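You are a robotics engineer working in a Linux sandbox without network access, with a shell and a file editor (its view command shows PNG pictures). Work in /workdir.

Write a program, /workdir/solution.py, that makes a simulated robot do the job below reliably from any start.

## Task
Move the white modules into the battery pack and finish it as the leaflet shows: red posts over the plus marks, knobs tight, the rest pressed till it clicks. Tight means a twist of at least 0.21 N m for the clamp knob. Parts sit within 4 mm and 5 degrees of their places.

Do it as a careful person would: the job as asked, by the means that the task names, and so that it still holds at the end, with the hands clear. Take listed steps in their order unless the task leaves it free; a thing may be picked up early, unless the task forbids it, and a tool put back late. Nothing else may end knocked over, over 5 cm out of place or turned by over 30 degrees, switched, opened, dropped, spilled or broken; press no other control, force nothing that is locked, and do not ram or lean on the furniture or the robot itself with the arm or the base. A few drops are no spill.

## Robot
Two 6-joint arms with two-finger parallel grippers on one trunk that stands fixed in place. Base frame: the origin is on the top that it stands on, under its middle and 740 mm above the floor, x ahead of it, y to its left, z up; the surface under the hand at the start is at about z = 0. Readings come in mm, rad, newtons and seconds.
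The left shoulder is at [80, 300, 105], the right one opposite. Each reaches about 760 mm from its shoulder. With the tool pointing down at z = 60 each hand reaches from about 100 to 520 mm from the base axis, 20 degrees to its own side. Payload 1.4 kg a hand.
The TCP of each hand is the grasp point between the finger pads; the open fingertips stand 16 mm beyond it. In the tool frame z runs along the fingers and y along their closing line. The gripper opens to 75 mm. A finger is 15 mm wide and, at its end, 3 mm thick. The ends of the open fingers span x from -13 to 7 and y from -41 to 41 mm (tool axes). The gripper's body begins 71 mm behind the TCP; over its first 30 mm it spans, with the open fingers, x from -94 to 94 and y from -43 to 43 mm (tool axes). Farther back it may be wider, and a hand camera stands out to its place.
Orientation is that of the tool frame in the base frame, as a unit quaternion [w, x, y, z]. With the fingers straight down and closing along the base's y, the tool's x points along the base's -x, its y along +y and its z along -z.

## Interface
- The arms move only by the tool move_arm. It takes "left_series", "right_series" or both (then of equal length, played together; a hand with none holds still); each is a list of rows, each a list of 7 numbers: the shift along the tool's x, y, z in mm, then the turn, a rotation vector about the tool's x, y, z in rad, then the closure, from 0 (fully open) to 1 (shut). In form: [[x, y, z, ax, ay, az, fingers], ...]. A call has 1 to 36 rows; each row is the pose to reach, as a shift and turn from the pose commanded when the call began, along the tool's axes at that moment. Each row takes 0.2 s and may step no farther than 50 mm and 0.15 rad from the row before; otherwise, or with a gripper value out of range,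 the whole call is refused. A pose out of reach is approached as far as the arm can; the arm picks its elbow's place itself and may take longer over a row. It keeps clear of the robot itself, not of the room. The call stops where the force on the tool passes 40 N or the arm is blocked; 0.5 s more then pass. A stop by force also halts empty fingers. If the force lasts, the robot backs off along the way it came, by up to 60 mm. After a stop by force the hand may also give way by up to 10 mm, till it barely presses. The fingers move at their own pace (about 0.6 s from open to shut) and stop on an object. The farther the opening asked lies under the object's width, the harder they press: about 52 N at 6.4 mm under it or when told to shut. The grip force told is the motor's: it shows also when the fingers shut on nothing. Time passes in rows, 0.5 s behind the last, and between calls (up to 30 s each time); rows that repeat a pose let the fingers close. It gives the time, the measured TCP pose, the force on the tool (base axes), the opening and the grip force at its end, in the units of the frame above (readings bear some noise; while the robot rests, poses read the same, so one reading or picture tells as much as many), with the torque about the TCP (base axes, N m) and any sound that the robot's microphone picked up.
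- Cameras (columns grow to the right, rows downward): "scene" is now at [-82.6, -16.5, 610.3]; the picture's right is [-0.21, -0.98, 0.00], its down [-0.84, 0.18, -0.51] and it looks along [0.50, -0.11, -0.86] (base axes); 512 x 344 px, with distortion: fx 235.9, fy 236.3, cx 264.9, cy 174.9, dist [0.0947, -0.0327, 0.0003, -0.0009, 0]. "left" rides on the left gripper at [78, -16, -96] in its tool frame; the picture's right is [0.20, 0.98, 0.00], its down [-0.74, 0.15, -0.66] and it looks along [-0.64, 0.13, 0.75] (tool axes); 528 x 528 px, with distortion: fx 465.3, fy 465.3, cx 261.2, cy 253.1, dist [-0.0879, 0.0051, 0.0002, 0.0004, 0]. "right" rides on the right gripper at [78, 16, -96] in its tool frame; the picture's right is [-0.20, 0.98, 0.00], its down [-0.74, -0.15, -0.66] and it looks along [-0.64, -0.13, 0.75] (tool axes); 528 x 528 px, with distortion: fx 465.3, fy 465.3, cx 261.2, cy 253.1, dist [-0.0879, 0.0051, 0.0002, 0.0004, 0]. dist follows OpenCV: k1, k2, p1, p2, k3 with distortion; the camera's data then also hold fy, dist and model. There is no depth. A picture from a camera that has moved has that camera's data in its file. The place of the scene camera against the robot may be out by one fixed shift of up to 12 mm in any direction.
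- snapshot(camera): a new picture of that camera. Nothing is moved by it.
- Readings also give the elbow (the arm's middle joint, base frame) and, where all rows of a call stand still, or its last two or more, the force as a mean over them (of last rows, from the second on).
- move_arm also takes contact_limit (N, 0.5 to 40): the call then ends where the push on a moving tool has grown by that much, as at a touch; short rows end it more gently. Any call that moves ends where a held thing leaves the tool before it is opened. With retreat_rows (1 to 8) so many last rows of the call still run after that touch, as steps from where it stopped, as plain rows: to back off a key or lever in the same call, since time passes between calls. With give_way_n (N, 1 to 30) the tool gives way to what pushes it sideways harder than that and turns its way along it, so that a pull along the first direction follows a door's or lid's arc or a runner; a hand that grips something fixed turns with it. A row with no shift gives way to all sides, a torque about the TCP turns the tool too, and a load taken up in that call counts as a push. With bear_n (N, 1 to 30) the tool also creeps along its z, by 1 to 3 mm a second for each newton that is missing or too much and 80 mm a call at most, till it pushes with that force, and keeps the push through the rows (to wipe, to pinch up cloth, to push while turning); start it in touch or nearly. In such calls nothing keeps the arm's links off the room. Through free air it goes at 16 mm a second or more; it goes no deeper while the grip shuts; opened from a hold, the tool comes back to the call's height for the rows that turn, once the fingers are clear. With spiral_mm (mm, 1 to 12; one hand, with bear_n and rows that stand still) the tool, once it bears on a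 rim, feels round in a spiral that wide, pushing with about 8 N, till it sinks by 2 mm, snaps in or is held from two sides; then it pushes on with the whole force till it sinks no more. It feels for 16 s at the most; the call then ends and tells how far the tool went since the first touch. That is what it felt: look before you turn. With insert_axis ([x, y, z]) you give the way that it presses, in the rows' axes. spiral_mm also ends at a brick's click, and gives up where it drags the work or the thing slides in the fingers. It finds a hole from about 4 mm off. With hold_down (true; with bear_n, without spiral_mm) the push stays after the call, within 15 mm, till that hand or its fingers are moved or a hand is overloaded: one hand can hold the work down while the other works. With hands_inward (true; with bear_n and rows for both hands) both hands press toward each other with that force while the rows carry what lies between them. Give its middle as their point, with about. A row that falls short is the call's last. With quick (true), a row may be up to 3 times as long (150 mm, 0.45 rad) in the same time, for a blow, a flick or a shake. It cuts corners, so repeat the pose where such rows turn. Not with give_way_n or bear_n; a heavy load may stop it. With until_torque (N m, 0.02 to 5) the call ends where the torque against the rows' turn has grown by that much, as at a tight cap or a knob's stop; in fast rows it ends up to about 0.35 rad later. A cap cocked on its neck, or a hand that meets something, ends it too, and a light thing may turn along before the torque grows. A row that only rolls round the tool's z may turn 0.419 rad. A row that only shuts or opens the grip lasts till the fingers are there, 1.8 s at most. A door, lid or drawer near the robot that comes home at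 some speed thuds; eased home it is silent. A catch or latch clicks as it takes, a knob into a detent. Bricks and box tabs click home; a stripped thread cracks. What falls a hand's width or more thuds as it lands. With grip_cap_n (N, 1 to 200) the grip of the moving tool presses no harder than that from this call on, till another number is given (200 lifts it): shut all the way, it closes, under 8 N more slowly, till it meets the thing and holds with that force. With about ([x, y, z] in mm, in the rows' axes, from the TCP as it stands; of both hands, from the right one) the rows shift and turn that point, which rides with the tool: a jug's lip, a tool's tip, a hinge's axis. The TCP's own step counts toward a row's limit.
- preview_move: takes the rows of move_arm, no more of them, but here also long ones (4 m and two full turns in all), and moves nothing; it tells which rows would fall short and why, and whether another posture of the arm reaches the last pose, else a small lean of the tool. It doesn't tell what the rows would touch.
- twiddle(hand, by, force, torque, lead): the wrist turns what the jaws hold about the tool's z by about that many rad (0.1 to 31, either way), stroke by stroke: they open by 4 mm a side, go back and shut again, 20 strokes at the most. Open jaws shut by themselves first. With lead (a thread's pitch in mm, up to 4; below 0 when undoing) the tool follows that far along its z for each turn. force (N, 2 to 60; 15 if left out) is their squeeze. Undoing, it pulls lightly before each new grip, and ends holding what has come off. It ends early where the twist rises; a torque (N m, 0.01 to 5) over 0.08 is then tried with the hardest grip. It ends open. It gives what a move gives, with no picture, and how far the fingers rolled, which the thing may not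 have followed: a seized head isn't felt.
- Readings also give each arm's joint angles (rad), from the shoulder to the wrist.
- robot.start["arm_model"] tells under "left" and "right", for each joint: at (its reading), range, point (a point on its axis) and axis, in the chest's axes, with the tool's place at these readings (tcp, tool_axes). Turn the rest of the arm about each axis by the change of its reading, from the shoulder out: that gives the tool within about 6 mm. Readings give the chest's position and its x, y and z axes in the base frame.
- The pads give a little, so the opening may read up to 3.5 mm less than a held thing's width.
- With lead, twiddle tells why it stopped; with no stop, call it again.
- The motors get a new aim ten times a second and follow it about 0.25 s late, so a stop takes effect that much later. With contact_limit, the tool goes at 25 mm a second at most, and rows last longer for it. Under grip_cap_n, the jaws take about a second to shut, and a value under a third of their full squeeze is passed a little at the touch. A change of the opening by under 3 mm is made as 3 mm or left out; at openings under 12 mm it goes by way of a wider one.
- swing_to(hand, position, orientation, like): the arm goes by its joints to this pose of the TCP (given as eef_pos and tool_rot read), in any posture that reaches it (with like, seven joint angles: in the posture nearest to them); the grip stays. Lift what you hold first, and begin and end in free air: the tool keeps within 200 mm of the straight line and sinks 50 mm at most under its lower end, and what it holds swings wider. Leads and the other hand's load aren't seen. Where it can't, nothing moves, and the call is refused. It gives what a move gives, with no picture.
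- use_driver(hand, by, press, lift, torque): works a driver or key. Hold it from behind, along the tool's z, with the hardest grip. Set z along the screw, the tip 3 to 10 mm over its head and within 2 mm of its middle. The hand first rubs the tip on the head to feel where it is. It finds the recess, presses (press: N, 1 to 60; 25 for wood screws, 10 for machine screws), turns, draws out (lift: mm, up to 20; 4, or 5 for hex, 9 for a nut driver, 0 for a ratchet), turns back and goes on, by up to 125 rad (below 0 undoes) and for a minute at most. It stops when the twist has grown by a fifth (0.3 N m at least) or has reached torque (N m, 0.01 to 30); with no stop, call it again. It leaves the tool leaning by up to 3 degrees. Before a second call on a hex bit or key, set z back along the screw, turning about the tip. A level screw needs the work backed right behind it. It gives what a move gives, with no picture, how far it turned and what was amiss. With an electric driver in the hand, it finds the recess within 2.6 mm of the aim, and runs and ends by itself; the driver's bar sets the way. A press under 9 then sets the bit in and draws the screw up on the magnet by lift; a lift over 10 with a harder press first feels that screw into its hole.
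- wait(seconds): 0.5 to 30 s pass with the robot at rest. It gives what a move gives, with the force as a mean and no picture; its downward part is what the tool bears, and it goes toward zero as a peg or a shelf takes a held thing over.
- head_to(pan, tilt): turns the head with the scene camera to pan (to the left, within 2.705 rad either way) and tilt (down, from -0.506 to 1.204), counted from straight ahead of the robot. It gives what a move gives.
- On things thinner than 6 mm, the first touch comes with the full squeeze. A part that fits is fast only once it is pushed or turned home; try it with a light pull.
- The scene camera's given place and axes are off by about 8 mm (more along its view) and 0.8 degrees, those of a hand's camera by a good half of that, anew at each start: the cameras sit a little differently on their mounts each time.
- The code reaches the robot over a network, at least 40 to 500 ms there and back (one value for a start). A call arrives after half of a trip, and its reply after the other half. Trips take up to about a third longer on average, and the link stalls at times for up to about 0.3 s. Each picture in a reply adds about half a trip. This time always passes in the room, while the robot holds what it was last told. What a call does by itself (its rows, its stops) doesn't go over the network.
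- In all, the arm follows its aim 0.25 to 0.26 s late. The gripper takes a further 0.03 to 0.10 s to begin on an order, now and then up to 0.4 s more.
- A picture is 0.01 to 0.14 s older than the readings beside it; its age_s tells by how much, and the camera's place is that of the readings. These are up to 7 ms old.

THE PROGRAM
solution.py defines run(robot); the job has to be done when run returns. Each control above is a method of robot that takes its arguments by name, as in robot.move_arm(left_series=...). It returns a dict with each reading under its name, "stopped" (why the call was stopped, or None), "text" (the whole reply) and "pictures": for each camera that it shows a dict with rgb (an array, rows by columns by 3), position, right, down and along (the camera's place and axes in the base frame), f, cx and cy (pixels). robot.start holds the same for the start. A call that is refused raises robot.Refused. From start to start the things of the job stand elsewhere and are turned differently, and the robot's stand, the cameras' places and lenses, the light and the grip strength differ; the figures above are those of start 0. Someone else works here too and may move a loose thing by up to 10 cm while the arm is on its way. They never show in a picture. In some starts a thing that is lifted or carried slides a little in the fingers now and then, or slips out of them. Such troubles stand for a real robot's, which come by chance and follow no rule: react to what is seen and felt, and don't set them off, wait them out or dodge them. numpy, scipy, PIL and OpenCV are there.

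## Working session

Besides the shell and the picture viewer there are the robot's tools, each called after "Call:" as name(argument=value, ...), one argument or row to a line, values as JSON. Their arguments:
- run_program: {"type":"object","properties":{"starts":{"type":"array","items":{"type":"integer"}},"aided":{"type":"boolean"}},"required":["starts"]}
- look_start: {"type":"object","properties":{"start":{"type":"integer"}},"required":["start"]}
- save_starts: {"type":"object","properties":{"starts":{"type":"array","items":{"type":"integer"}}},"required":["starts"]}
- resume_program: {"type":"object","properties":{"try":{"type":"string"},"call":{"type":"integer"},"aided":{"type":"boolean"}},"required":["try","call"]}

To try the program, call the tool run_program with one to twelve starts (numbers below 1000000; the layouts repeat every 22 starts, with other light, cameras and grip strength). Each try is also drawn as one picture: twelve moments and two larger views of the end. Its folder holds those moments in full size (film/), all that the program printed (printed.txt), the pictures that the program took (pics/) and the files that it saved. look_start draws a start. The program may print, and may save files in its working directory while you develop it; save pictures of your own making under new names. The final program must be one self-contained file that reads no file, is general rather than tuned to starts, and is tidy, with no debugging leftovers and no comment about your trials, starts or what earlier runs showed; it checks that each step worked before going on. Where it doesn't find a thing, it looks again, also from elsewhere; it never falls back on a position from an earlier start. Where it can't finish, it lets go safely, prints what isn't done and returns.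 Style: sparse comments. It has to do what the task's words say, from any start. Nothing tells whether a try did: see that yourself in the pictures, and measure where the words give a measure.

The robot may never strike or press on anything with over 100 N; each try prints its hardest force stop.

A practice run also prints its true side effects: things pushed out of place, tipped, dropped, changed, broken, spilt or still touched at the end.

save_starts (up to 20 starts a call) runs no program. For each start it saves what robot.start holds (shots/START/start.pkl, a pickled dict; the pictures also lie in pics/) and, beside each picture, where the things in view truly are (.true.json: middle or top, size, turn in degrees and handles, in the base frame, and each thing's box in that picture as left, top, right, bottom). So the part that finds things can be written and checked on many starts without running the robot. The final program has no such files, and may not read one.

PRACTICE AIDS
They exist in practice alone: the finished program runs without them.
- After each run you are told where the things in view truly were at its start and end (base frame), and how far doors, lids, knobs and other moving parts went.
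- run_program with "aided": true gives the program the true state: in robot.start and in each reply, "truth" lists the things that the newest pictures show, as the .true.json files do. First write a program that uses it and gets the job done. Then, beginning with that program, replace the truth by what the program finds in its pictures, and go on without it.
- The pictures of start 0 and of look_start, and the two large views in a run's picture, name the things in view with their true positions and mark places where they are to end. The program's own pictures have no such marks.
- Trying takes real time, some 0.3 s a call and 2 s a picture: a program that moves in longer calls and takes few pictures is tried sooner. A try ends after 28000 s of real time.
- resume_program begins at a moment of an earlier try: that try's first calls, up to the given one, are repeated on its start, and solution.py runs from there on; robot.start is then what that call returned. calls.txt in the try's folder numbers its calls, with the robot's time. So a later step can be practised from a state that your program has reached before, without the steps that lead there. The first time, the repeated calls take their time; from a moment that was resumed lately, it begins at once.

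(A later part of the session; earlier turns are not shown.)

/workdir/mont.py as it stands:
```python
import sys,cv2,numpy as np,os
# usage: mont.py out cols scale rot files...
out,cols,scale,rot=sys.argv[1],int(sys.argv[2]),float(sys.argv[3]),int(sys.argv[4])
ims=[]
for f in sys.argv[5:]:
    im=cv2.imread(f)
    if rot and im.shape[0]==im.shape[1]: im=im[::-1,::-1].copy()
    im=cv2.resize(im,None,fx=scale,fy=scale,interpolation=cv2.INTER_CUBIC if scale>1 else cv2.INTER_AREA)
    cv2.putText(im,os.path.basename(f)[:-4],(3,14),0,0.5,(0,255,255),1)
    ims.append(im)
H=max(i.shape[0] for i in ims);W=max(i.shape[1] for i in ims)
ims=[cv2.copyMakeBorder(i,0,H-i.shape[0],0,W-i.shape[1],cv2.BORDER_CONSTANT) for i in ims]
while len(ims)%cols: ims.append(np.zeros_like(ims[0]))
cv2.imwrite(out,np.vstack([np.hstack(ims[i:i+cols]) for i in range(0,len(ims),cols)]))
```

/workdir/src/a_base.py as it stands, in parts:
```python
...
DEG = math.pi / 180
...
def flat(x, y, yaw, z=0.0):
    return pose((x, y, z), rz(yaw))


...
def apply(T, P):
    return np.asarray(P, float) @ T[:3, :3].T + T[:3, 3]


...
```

Call:
run_program(
  starts=[0],
)

```text
start 0: the program ran to its end; ended at 209 s after 85 calls; force stops 0; side effects: none; picture: runs/004_start0/film.png
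truly, at the start (base frame, mm): pack chassis middle [293.0, -150.0, 42.0], turned 95.0 degrees; pack module middle [167.0, 98.0, 36.0], turned -110.0 degrees; pack module middle [284.0, 208.0, 36.0], turned -100.0 degrees; pack module middle [427.0, 112.0, 36.0], turned -103.0 degrees; pack module middle [636.0, 200.0, 36.0], turned -49.0 degrees; cooling spacer middle [449.0, -369.0, 47.0], turned -94.0 degrees; cooling spacer middle [446.0, -413.0, 47.0], turned -94.0 degrees; cooling spacer middle [443.0, -457.0, 47.0], turned -94.0 degrees; cooling spacer middle [441.0, -501.0, 47.0], turned -94.0 degrees; cooling spacer middle [438.0, -545.0, 47.0], turned -94.0 degrees; clamp frame middle [477.0, -137.0, 18.0], turned -97.0 degrees; clamp knob middle [348.0, -430.0, 15.0], turned 135.0 degrees; clamp knob middle [306.0, -609.0, 15.0], turned 11.0 degrees; busbar link middle [395.0, -650.0, 9.0], turned -166.0 degrees; busbar link middle [250.0, -429.0, 9.0], turned -180.0 degrees; busbar link middle [604.0, -516.0, 9.0], turned 148.0 degrees
truly, at the end (base frame, mm): pack chassis middle [293.0, -150.0, 42.0], turned 95.0 degrees; pack module middle [167.0, 98.0, 36.0], turned -110.0 degrees; pack module middle [284.0, 208.0, 36.0], turned -100.0 degrees; pack module middle [427.0, 112.0, 36.0], turned -103.0 degrees; pack module middle [636.0, 200.0, 36.0], turned -49.0 degrees; cooling spacer middle [449.0, -369.0, 47.0], turned -94.0 degrees; cooling spacer middle [446.0, -413.0, 47.0], turned -94.0 degrees; cooling spacer middle [443.0, -457.0, 47.0], turned -94.0 degrees; cooling spacer middle [441.0, -501.0, 47.0], turned -94.0 degrees; cooling spacer middle [438.0, -545.0, 47.0], turned -94.0 degrees; clamp frame middle [477.0, -137.0, 18.0],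 turned -97.0 degrees; clamp knob middle [348.0, -430.0, 15.0], turned 135.0 degrees; clamp knob middle [324.0, -511.0, 15.0], turned 10.0 degrees; busbar link middle [395.0, -650.0, 9.0], turned -166.0 degrees; busbar link middle [250.0, -429.0, 9.0], turned -180.0 degrees; busbar link middle [604.0, -516.0, 9.0], turned 148.0 degrees
(612, -330, 50) [-3.1 -1.4 12.6] [-0.61 -0.82  0.46] 5.5
(620, -230, 60) [-3.5  1.4 12.5] [ 0.28 -0.36  0.84] 9.3
(620, -70, 60) [1.4 3.7 8.3] [ 0.61 -1.08  1.  ] 13.6
(655, -340, 150) [ -4.2  -1.5 -11. ] [-0.24  2.24 -1.1 ] 17.8
(650, -200, 140) [ 1.5  2.3 16.4] [ 0.64 -2.64  1.18] 20.9
(680, -200, 210) [ -5.4   4.3 -13.7] [-0.39  2.15  0.79] 23.6
(445, -450, 50) [ 6.7 -1.8  5.7] [-0.06 -2.81 -0.42] 28.0
(445, -400, 50) [-4.4  1.8  9.1] [ 0.67 -0.61  0.52] 32.1
(445, -500, 50) [2.  2.2 3.2] [-0.35 -1.35 -0.48] 38.6
(445, -450, 50) [ 5.4 -2.9 -5.2] [ 0.64 -0.18  0.51] 43.2
(449, -369, 60) [-3.8 -1.1  7.4] [ 0.16 -0.34  0.19] 47.9
(348, -430, 15) [-1.   2.   8.5] [-0.3  -0.23 -0.42] 53.0
(300, -600, 15) [-4.6  0.7 10.6] [-0.8  -0.06 -0.32] 57.5
(250, -429, 9) [-1.3 -3.5  8.5] [ 0.1  -0.44  0.17] 62.0
(256, -540, 9) [0.2 4.3 8.5] [-0.04 -0.88 -0.81] 66.8
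(395, -650, 9) [-5. -3. 14.] [-0.75  0.09  0.18] 71.7
(293, -150, 10) [8.1 1.2 3. ] [ 0.9  -2.49  0.31] 77.8
(293, -240, 10) [-1.3  2.5  5. ] [ 0.34 -0.34 -0.65] 81.4
(293, -60, 10) [-0.3 -5.2  9.7] [ 0.1  -0.62  0.28] 85.9
(293, -150, 10) [6.5 3.9 6.2] [ 0.72 -2.65 -0.49] 90.8
(360, -150, 10) [-2.9 -1.   8.5] [-0.05 -0.58  0.85] 96.6
(360, -220, 10) [-2.6  3.8  8.4] [ 0.64 -0.18 -0.43] 100.9
(350, -80, 10) [-2.7 -0.3  7.7] [0.66 0.01 0.61] 105.4
(300, -310, 40) [-2.9 -0.6  6.1] [ 0.12 -0.16  0.77] 111.6
(230, -200, 10) [ 0.4 -0.5  5.5] [ 1.12 -0.26  0.12] 117.5
(477, -137, 20) [-3.5 -1.2  5.4] [ 1.01 -0.21 -1.14] 121.8
(460, -280, 20) [-3.2  0.8 10.3] [ 0.27 -0.67 -0.68] 125.9
(460, -280, 20) [-1.9 -0.1  9.4] [-0.74 -0.56 -0.7 ] 131.3
(284, 208, 50) [-3.  -0.5  3.1] [-0.7   0.42 -0.42] 140.7
(284, 208, 50) [-2.9  0.6  5.2] [ 0.54 -0.31  0.43] 145.4
(427, 112, 50) [3.2 4.8 9.3] [ 0.14 -1.79 -0.24] 149.8
(427, 112, 50) [-5.9  2.   8.8] [ 0.66 -0.51  0.18] 154.7
(427, 112, 40) [-1.5  0.6 -4. ] [ 0.52  2.25 -0.75] 160.2
(255, 301, 14) [-1.3  1.4  5.6] [1.16 0.17 0.07] 165.0
(255, 301, 14) [-2.7 -3.6  6.8] [-0.81 -0.1  -0.37] 170.9
(255, 301, 14) [-0.5 -1.6  4.6] [-0.98  0.25  0.62] 176.3
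(395, 360, 14) [-1.2 -1.8  6.3] [ 0.87 -0.53  0.33] 181.0
(395, 360, 14) [-1.2 -3.6  6.3] [-0.9   0.11 -0.93] 186.5
(395, 360, 14) [-3.1  2.2  7.8] [1.   0.43 0.44] 193.2
(360, 285, 9) [-0.3  0.9  8.3] [-0.89 -0.33 -0.26] 198.3
(280, 10, 30) [-4.6  1.7  6.7] [-0.56  0.59  0.76] 203.7
(490, 20, 20) [-1.1 -1.9  7.1] [-0.42 -0.29 -0.97] 208.3
```

```bash
cd /workdir; P=runs/004_start0/pics; R=($(ls $P/0*right.png $P/1*right.png 2>/dev/null| tail -n +2)); echo ${#R[@]}; python3 mont.py v/m.png 3 1 1 ${R[@]:0:6}; python3 mont.py v/m2.png 3 1 1 ${R[@]:6:6}; python3 mont.py v/m3.png 3 1 1 ${R[@]:12:6};python3 mont.py v/m4.png 3 1 1 ${R[@]:18:6}; python3 mont.py v/m5.png 2 1 1 ${R[@]:24:4}
```

```text
28
```

View /workdir/v/m.png

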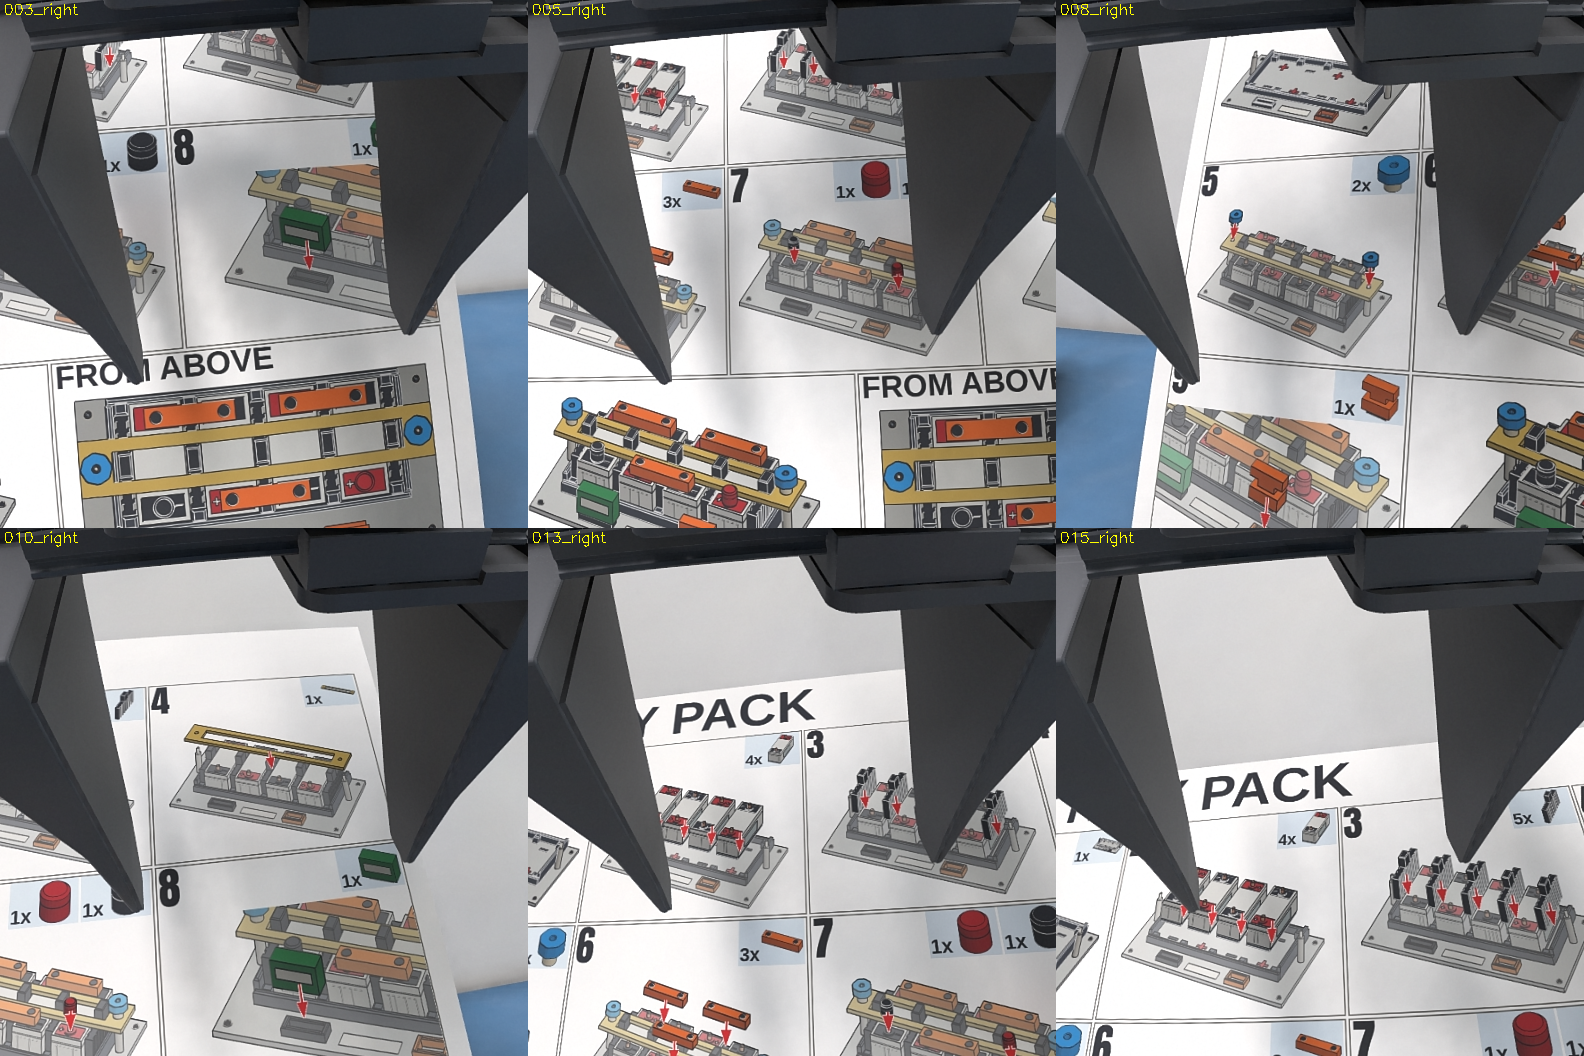

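View /workdir/v/m2.png

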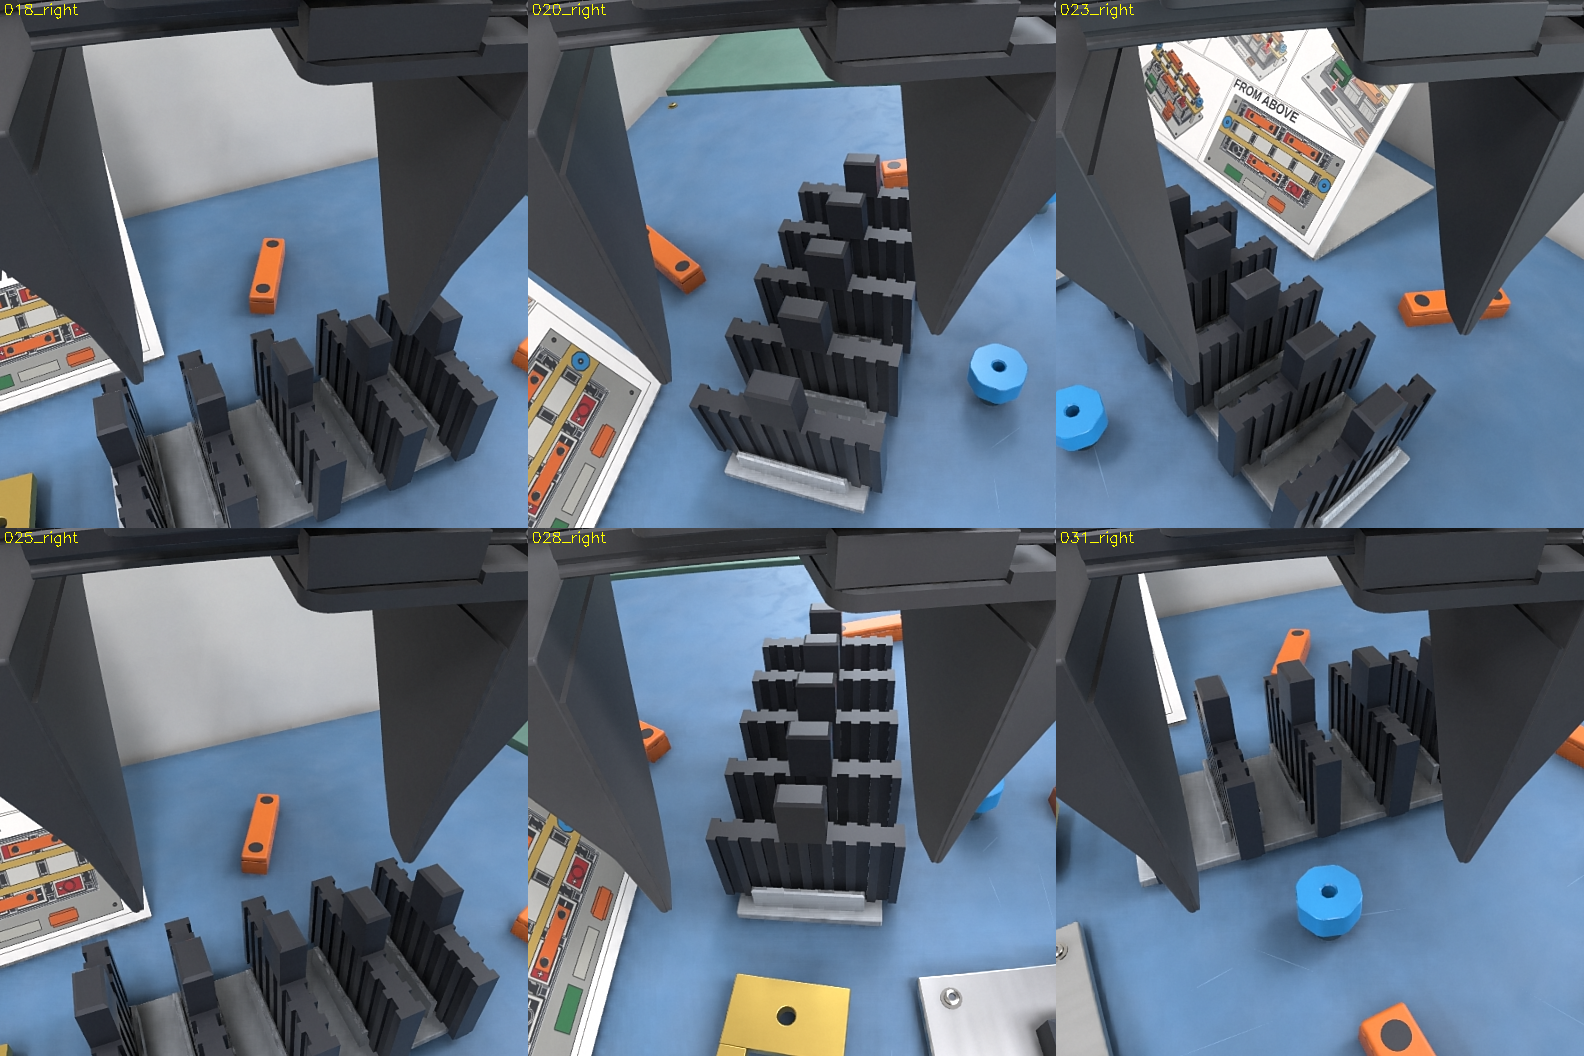

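View /workdir/v/m3.png

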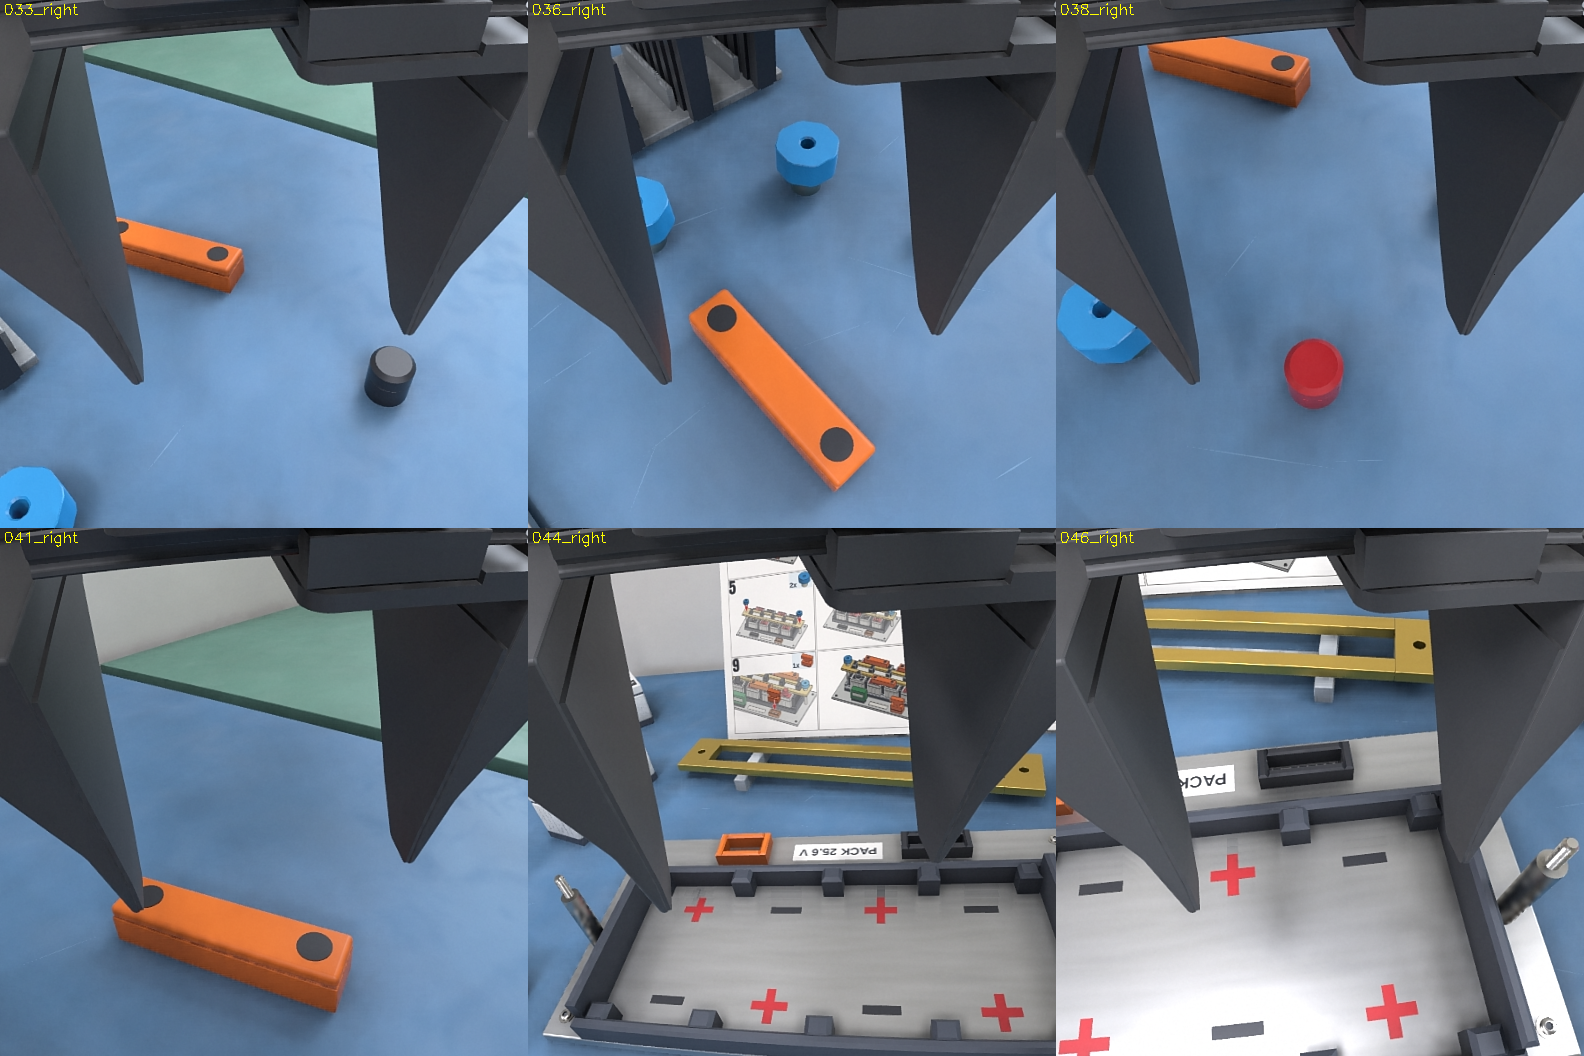

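View /workdir/v/m4.png

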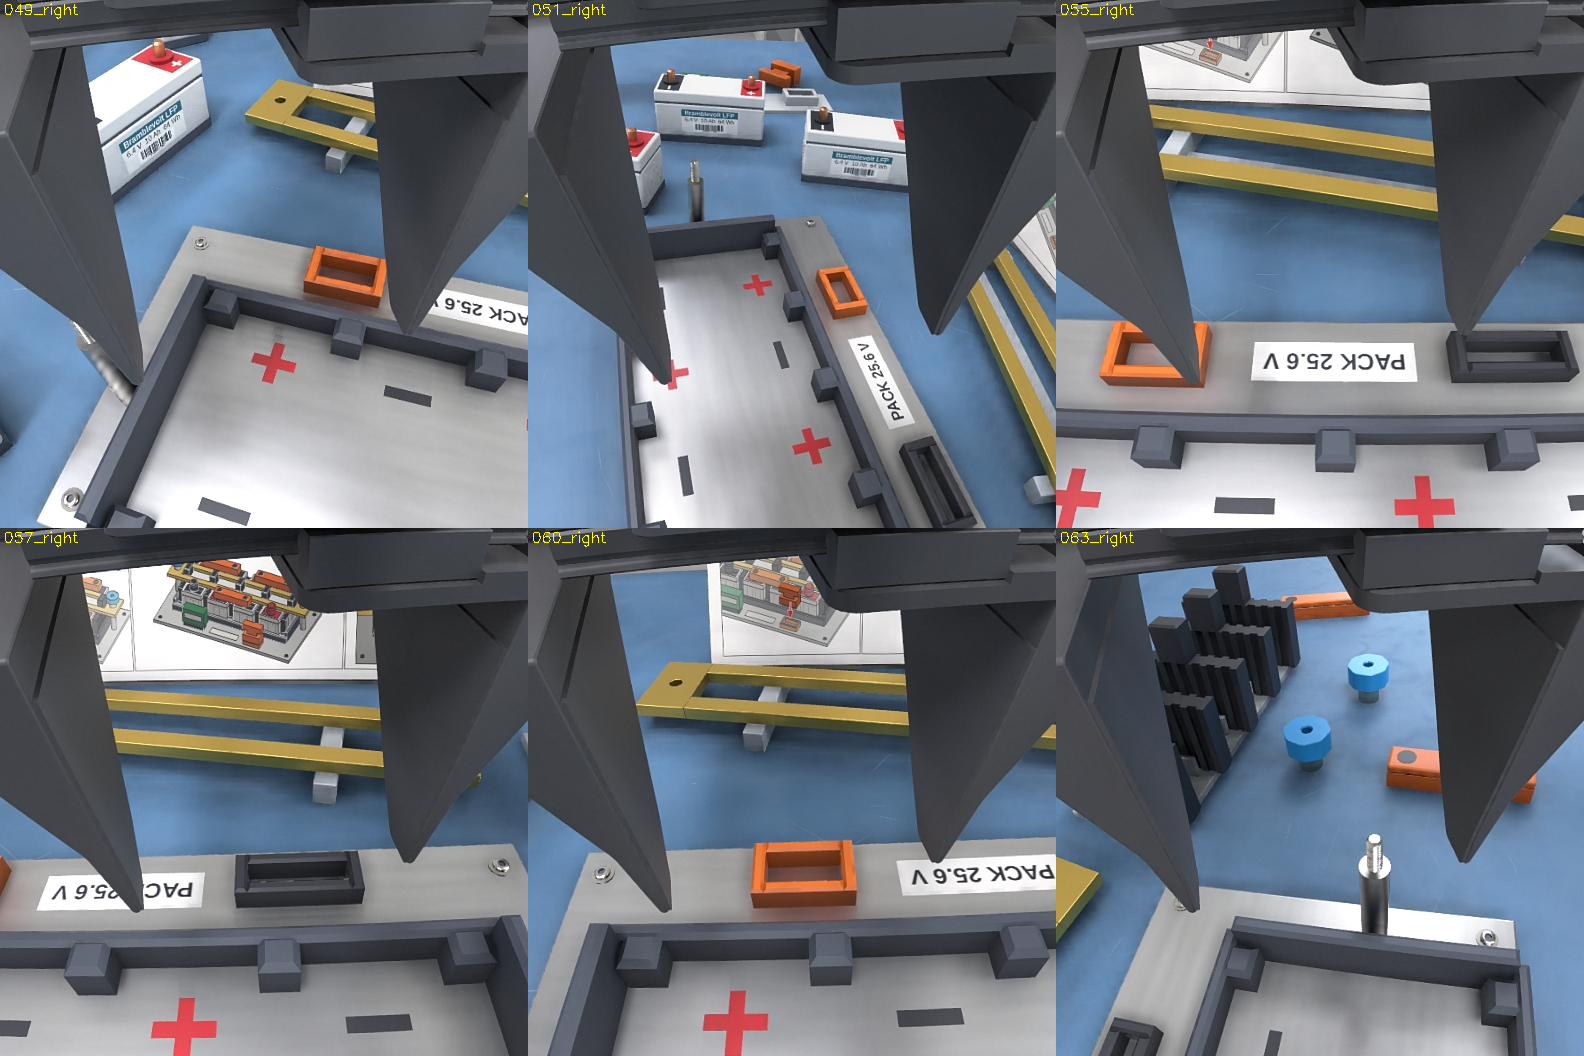

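```bash
cd /workdir; P=runs/004_start0/pics; R=($(ls $P/0*left.png $P/1*left.png 2>/dev/null| tail -n +2)); echo ${#R[@]}; python3 mont.py v/m.png 3 1 1 ${R[@]:0:6}; python3 mont.py v/m2.png 3 1 1 ${R[@]:6:6}; RR=($(ls $P/0*right.png)); python3 mont.py v/m3.png 3 1 1 ${R[@]:12:2} ${RR[@]:25:4}
```

```text
14
```

View /workdir/v/m.png

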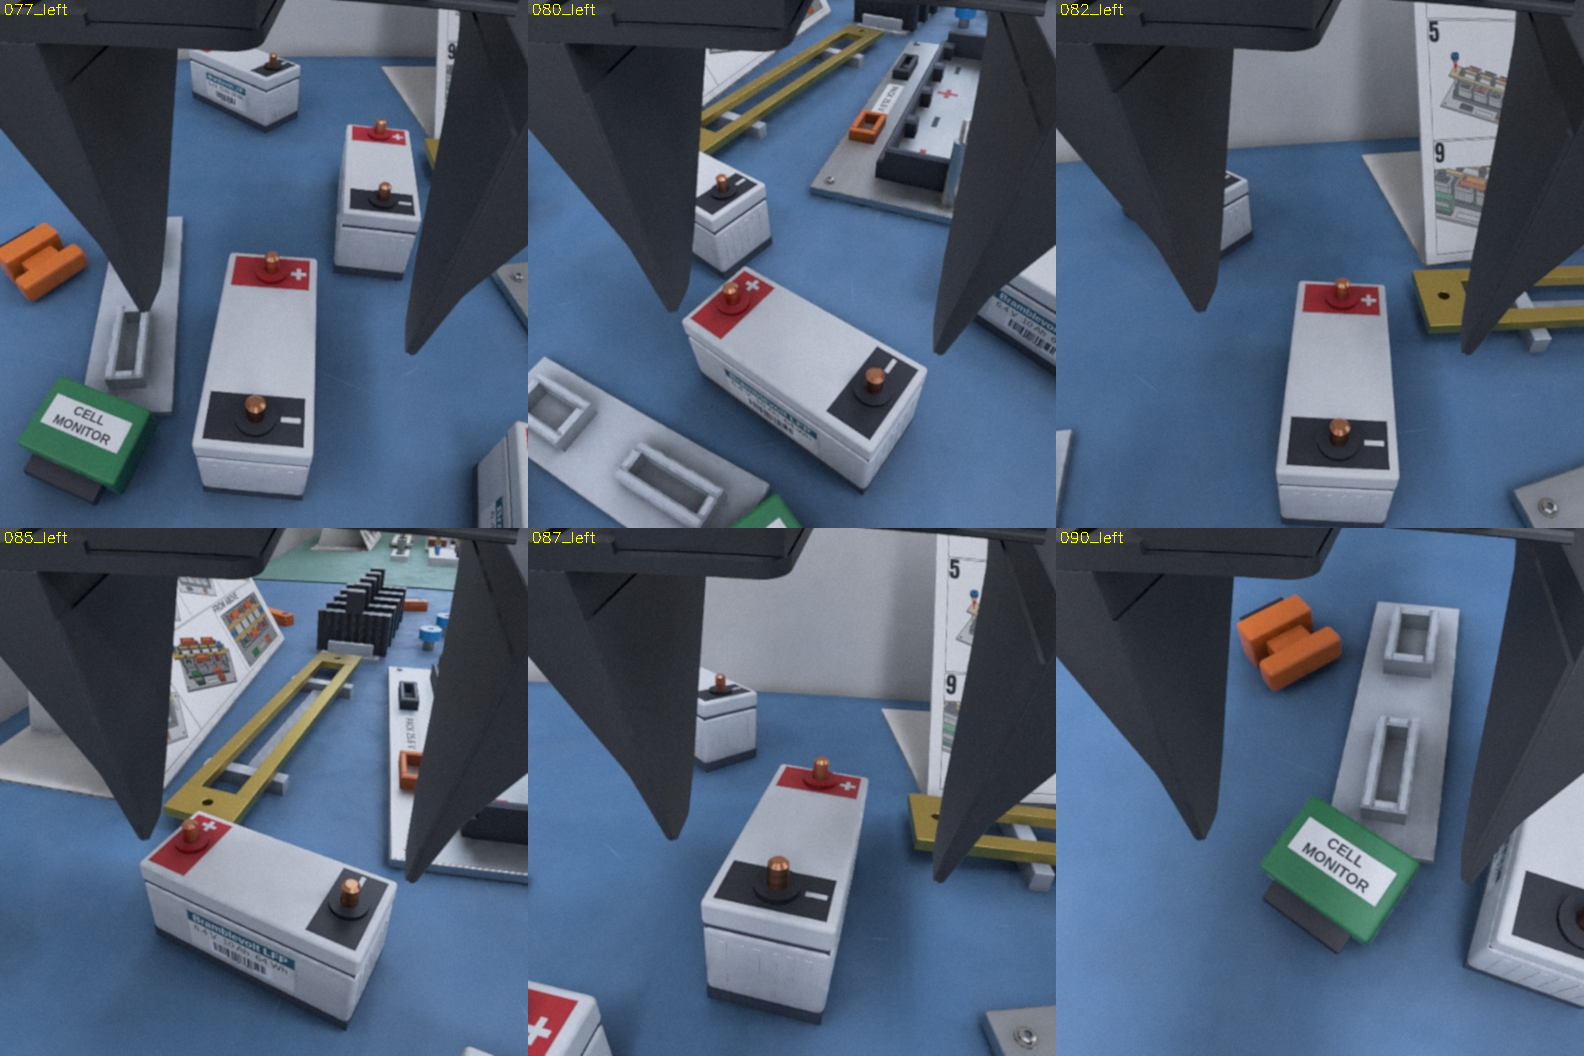

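View /workdir/v/m2.png

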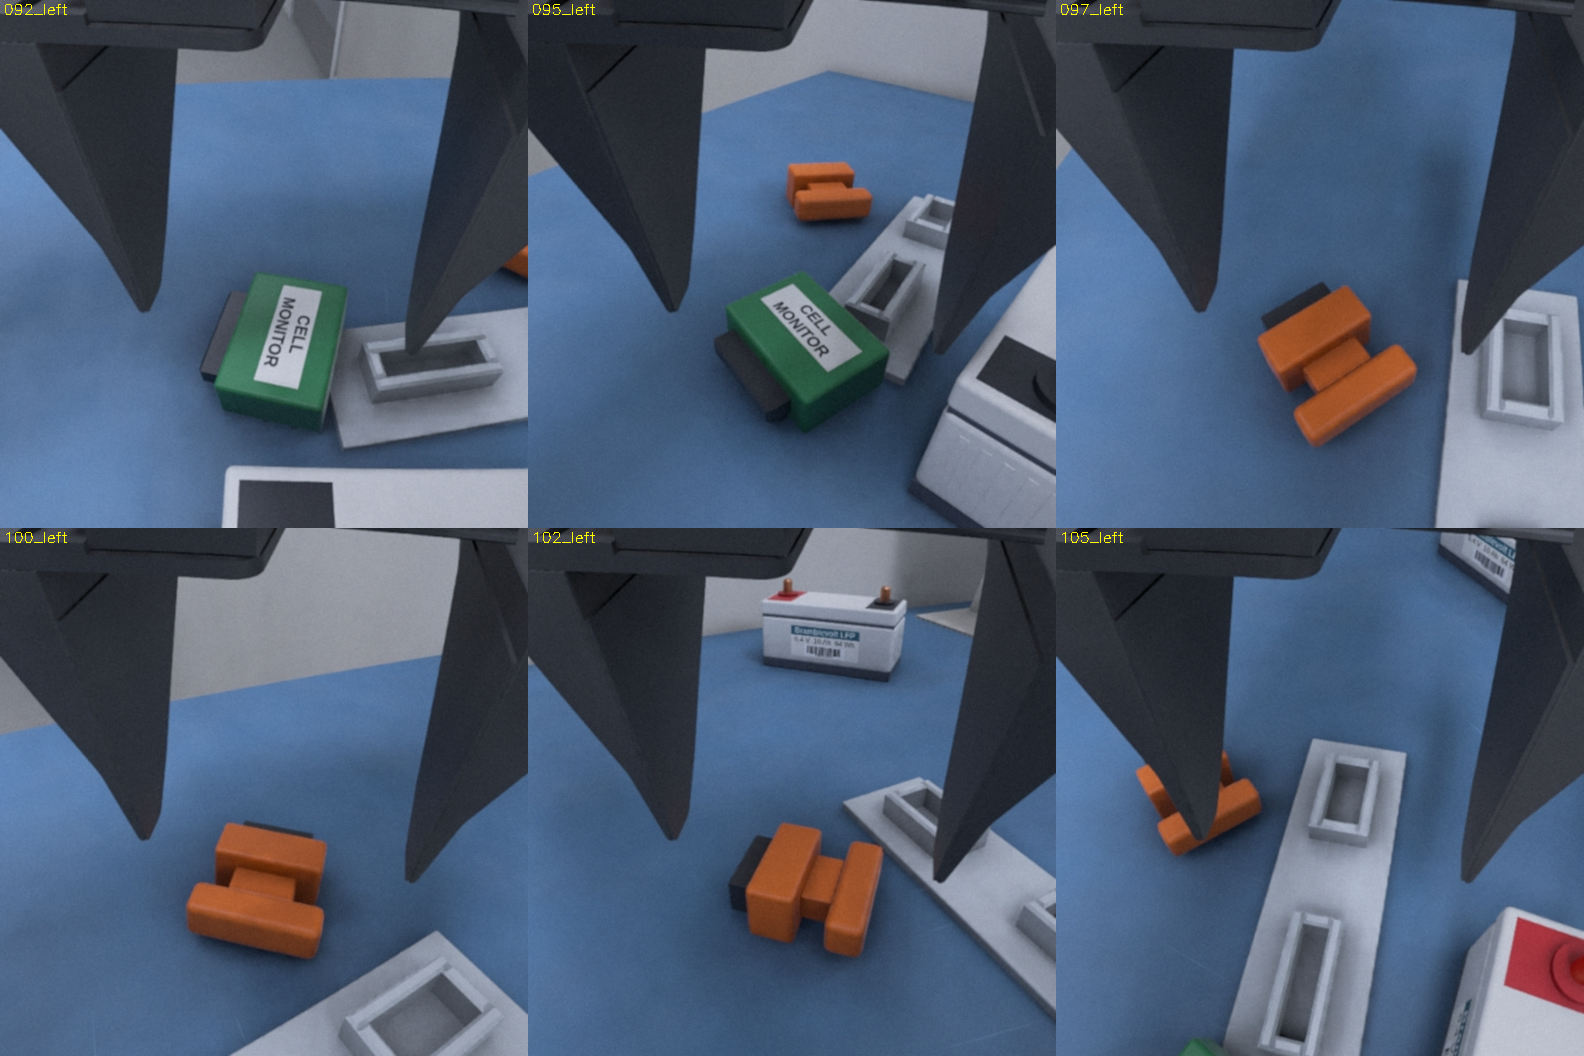

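View /workdir/v/m3.png

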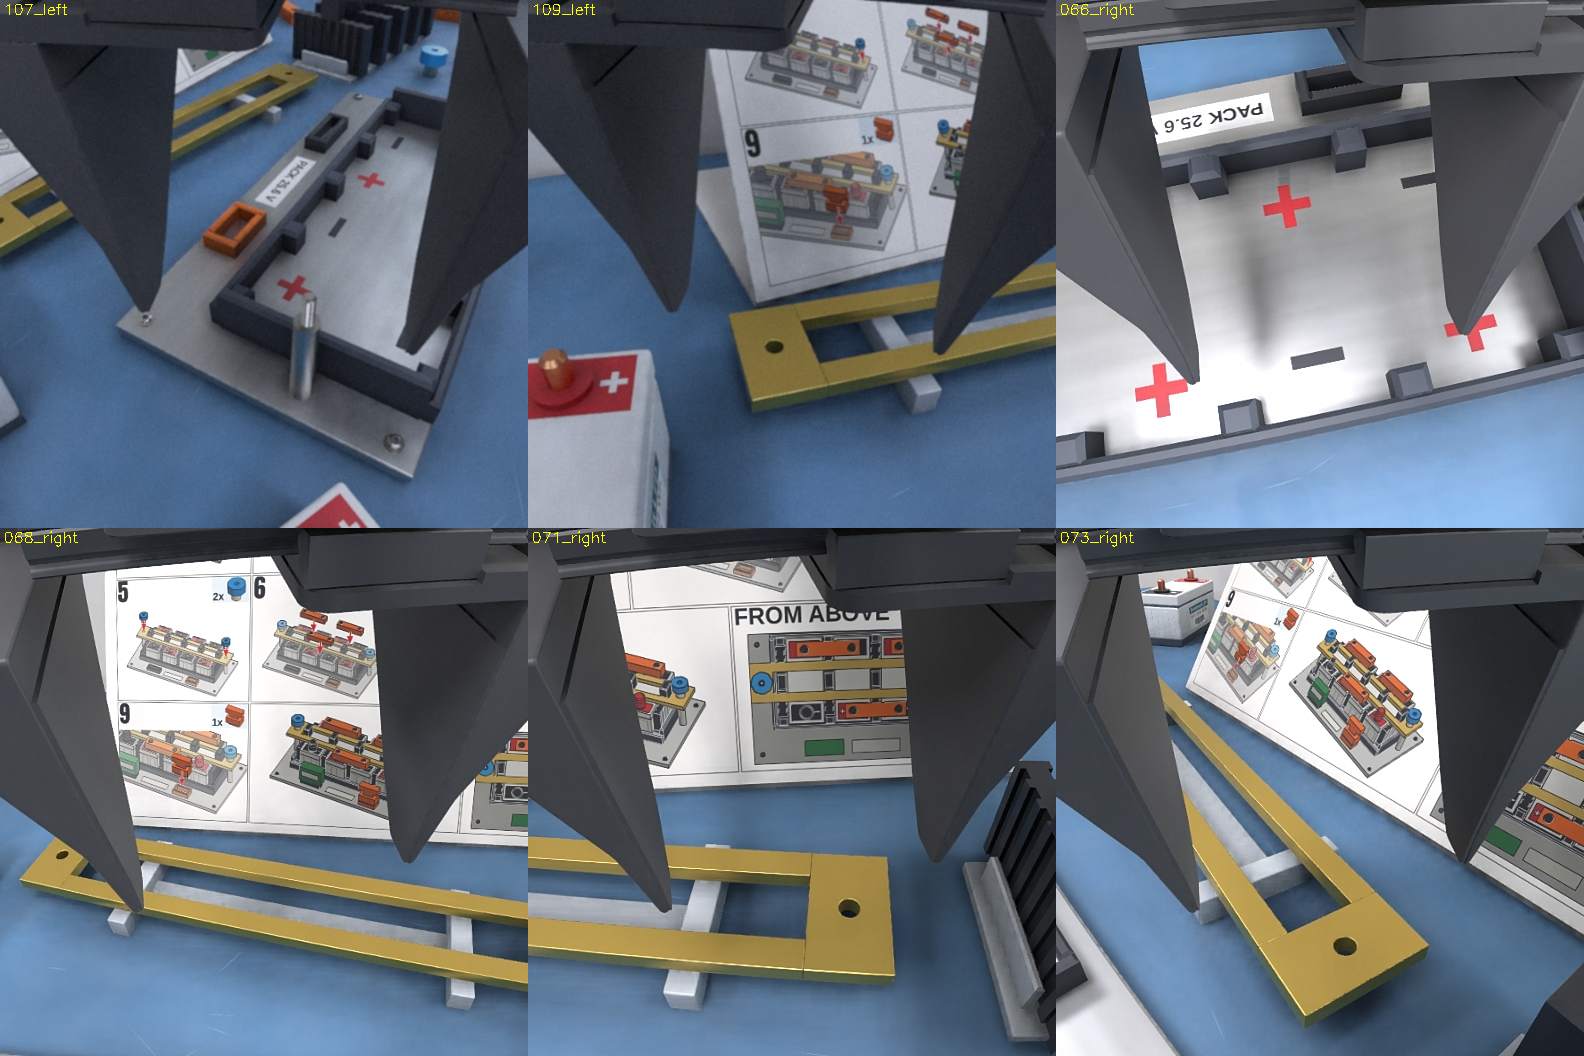

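```bash
cd /workdir; python3 -c "
import json,pickle,collections
S=collections.defaultdict(list)
for s in range(20):
    for c in ('scene','left','right'):
        for t in json.load(open(f'shots/{s}/pics/000_{c}.true.json'))['things']:
            S[(t['name'],tuple(t['size']),t['tilt'],tuple(t['foot_top_z']),tuple(k for k in t if k not in ('name','centre','size','yaw','tilt','foot_top_z','box')))].append(s)
for k in sorted(S): print(k,sorted(set(S[k])))
"; grep -c . runs/004_start0/calls.txt
```

```text
('busbar link', (88.0, 20.0, 18.0), 0, (0.0, 18.0), ()) [0, 1, 2, 3, 4, 5, 6, 7, 8, 9, 10, 11, 12, 13, 14, 15, 16, 17, 18, 19]
('cell monitor', (56.0, 22.0, 50.0), 90, (0.0, 22.0), ()) [10]
('clamp frame', (352.0, 54.0, 8.0), 0, (14.0, 22.0), ()) [0, 1, 2, 3, 4, 5, 6, 7, 8, 9, 10, 11, 12, 13, 14, 15, 16, 17, 18, 19]
('clamp knob', (30.0, 29.0, 30.0), 0, (0.0, 30.0), ()) [0, 1, 2, 3, 4, 5, 6, 7, 8, 9, 10, 11, 12, 13, 14, 15, 16, 17, 18, 19]
('cooling spacer', (13.0, 95.0, 81.0), 0, (6.0, 87.0), ()) [0, 1, 2, 3, 4, 5, 6, 7, 8, 9, 10, 11, 12, 13, 14, 15, 16, 17, 18, 19]
('pack chassis', (352.0, 180.0, 84.0), 0, (0.0, 84.0), ()) [0, 1, 2, 3, 4, 5, 6, 7, 8, 9, 10, 11, 12, 13, 14, 15, 16, 17, 18, 19]
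('pack module', (50.0, 116.0, 72.0), 0, (0.0, 72.0), ()) [0, 1, 2, 3, 4, 5, 6, 7, 8, 9, 10, 11, 12, 13, 14, 15, 16, 17, 18, 19]
('terminal cap', (20.0, 20.0, 21.0), 0, (0.0, 21.0), ()) [2, 4, 5, 10, 19]
85
```

```bash
cd /workdir; cat > dev.py <<'E'
import json,glob,pickle,os,sys,time
for f in sorted(glob.glob('/workdir/src/[a-w]_*.py')):
    exec(compile(open(f).read(),f,'exec'))
np.set_printoptions(precision=2,suppress=True,linewidth=170)
def loadpic(path):
    p=json.load(open(path[:-4]+'.json'))
    p['rgb']=cv2.imread(path)[:,:,::-1].copy()
    for k in ('position','right','down','along','dist'): p[k]=np.array(p[k],float)
    return p
E
cat > t2.py <<'E'
exec(open('dev.py').read())
# rectify to the chassis floor using the read camera poses
C=flat(293,-150,95*DEG)
out=[]
for n in ('044_right','046_right','049_right','051_right','066_right','107_left'):
    p=loadpic(f'runs/004_start0/pics/{n}.png')
    K=np.array([[p['f'],0,p['cx']],[0,p['fy'],p['cy']],[0,0,1]])
    X,Y=np.meshgrid(np.arange(-200,200,0.5),np.arange(130,-130,-0.5))
    P=apply(C,np.stack([X,Y,0*X+6],-1).reshape(-1,3))
    Rm=np.array([p['right'],p['down'],p['along']]);Q=(P-p['position'])@Rm.T
    uv=cv2.projectPoints(Q,np.zeros(3),np.zeros(3),K,p['dist'])[0].reshape(*X.shape,2).astype(np.float32)
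    im=cv2.remap(p['rgb'],uv[...,0],uv[...,1],cv2.INTER_LINEAR)[:,:,::-1].copy()
    cv2.rectangle(im,(48,80),(752,440),(0,255,0),1)
    out.append(im)
cv2.imwrite('v/m.png',np.vstack([np.hstack(out[i:i+2]) for i in (0,2,4)]))
E
python3 t2.py
```

```text
(no output)
```

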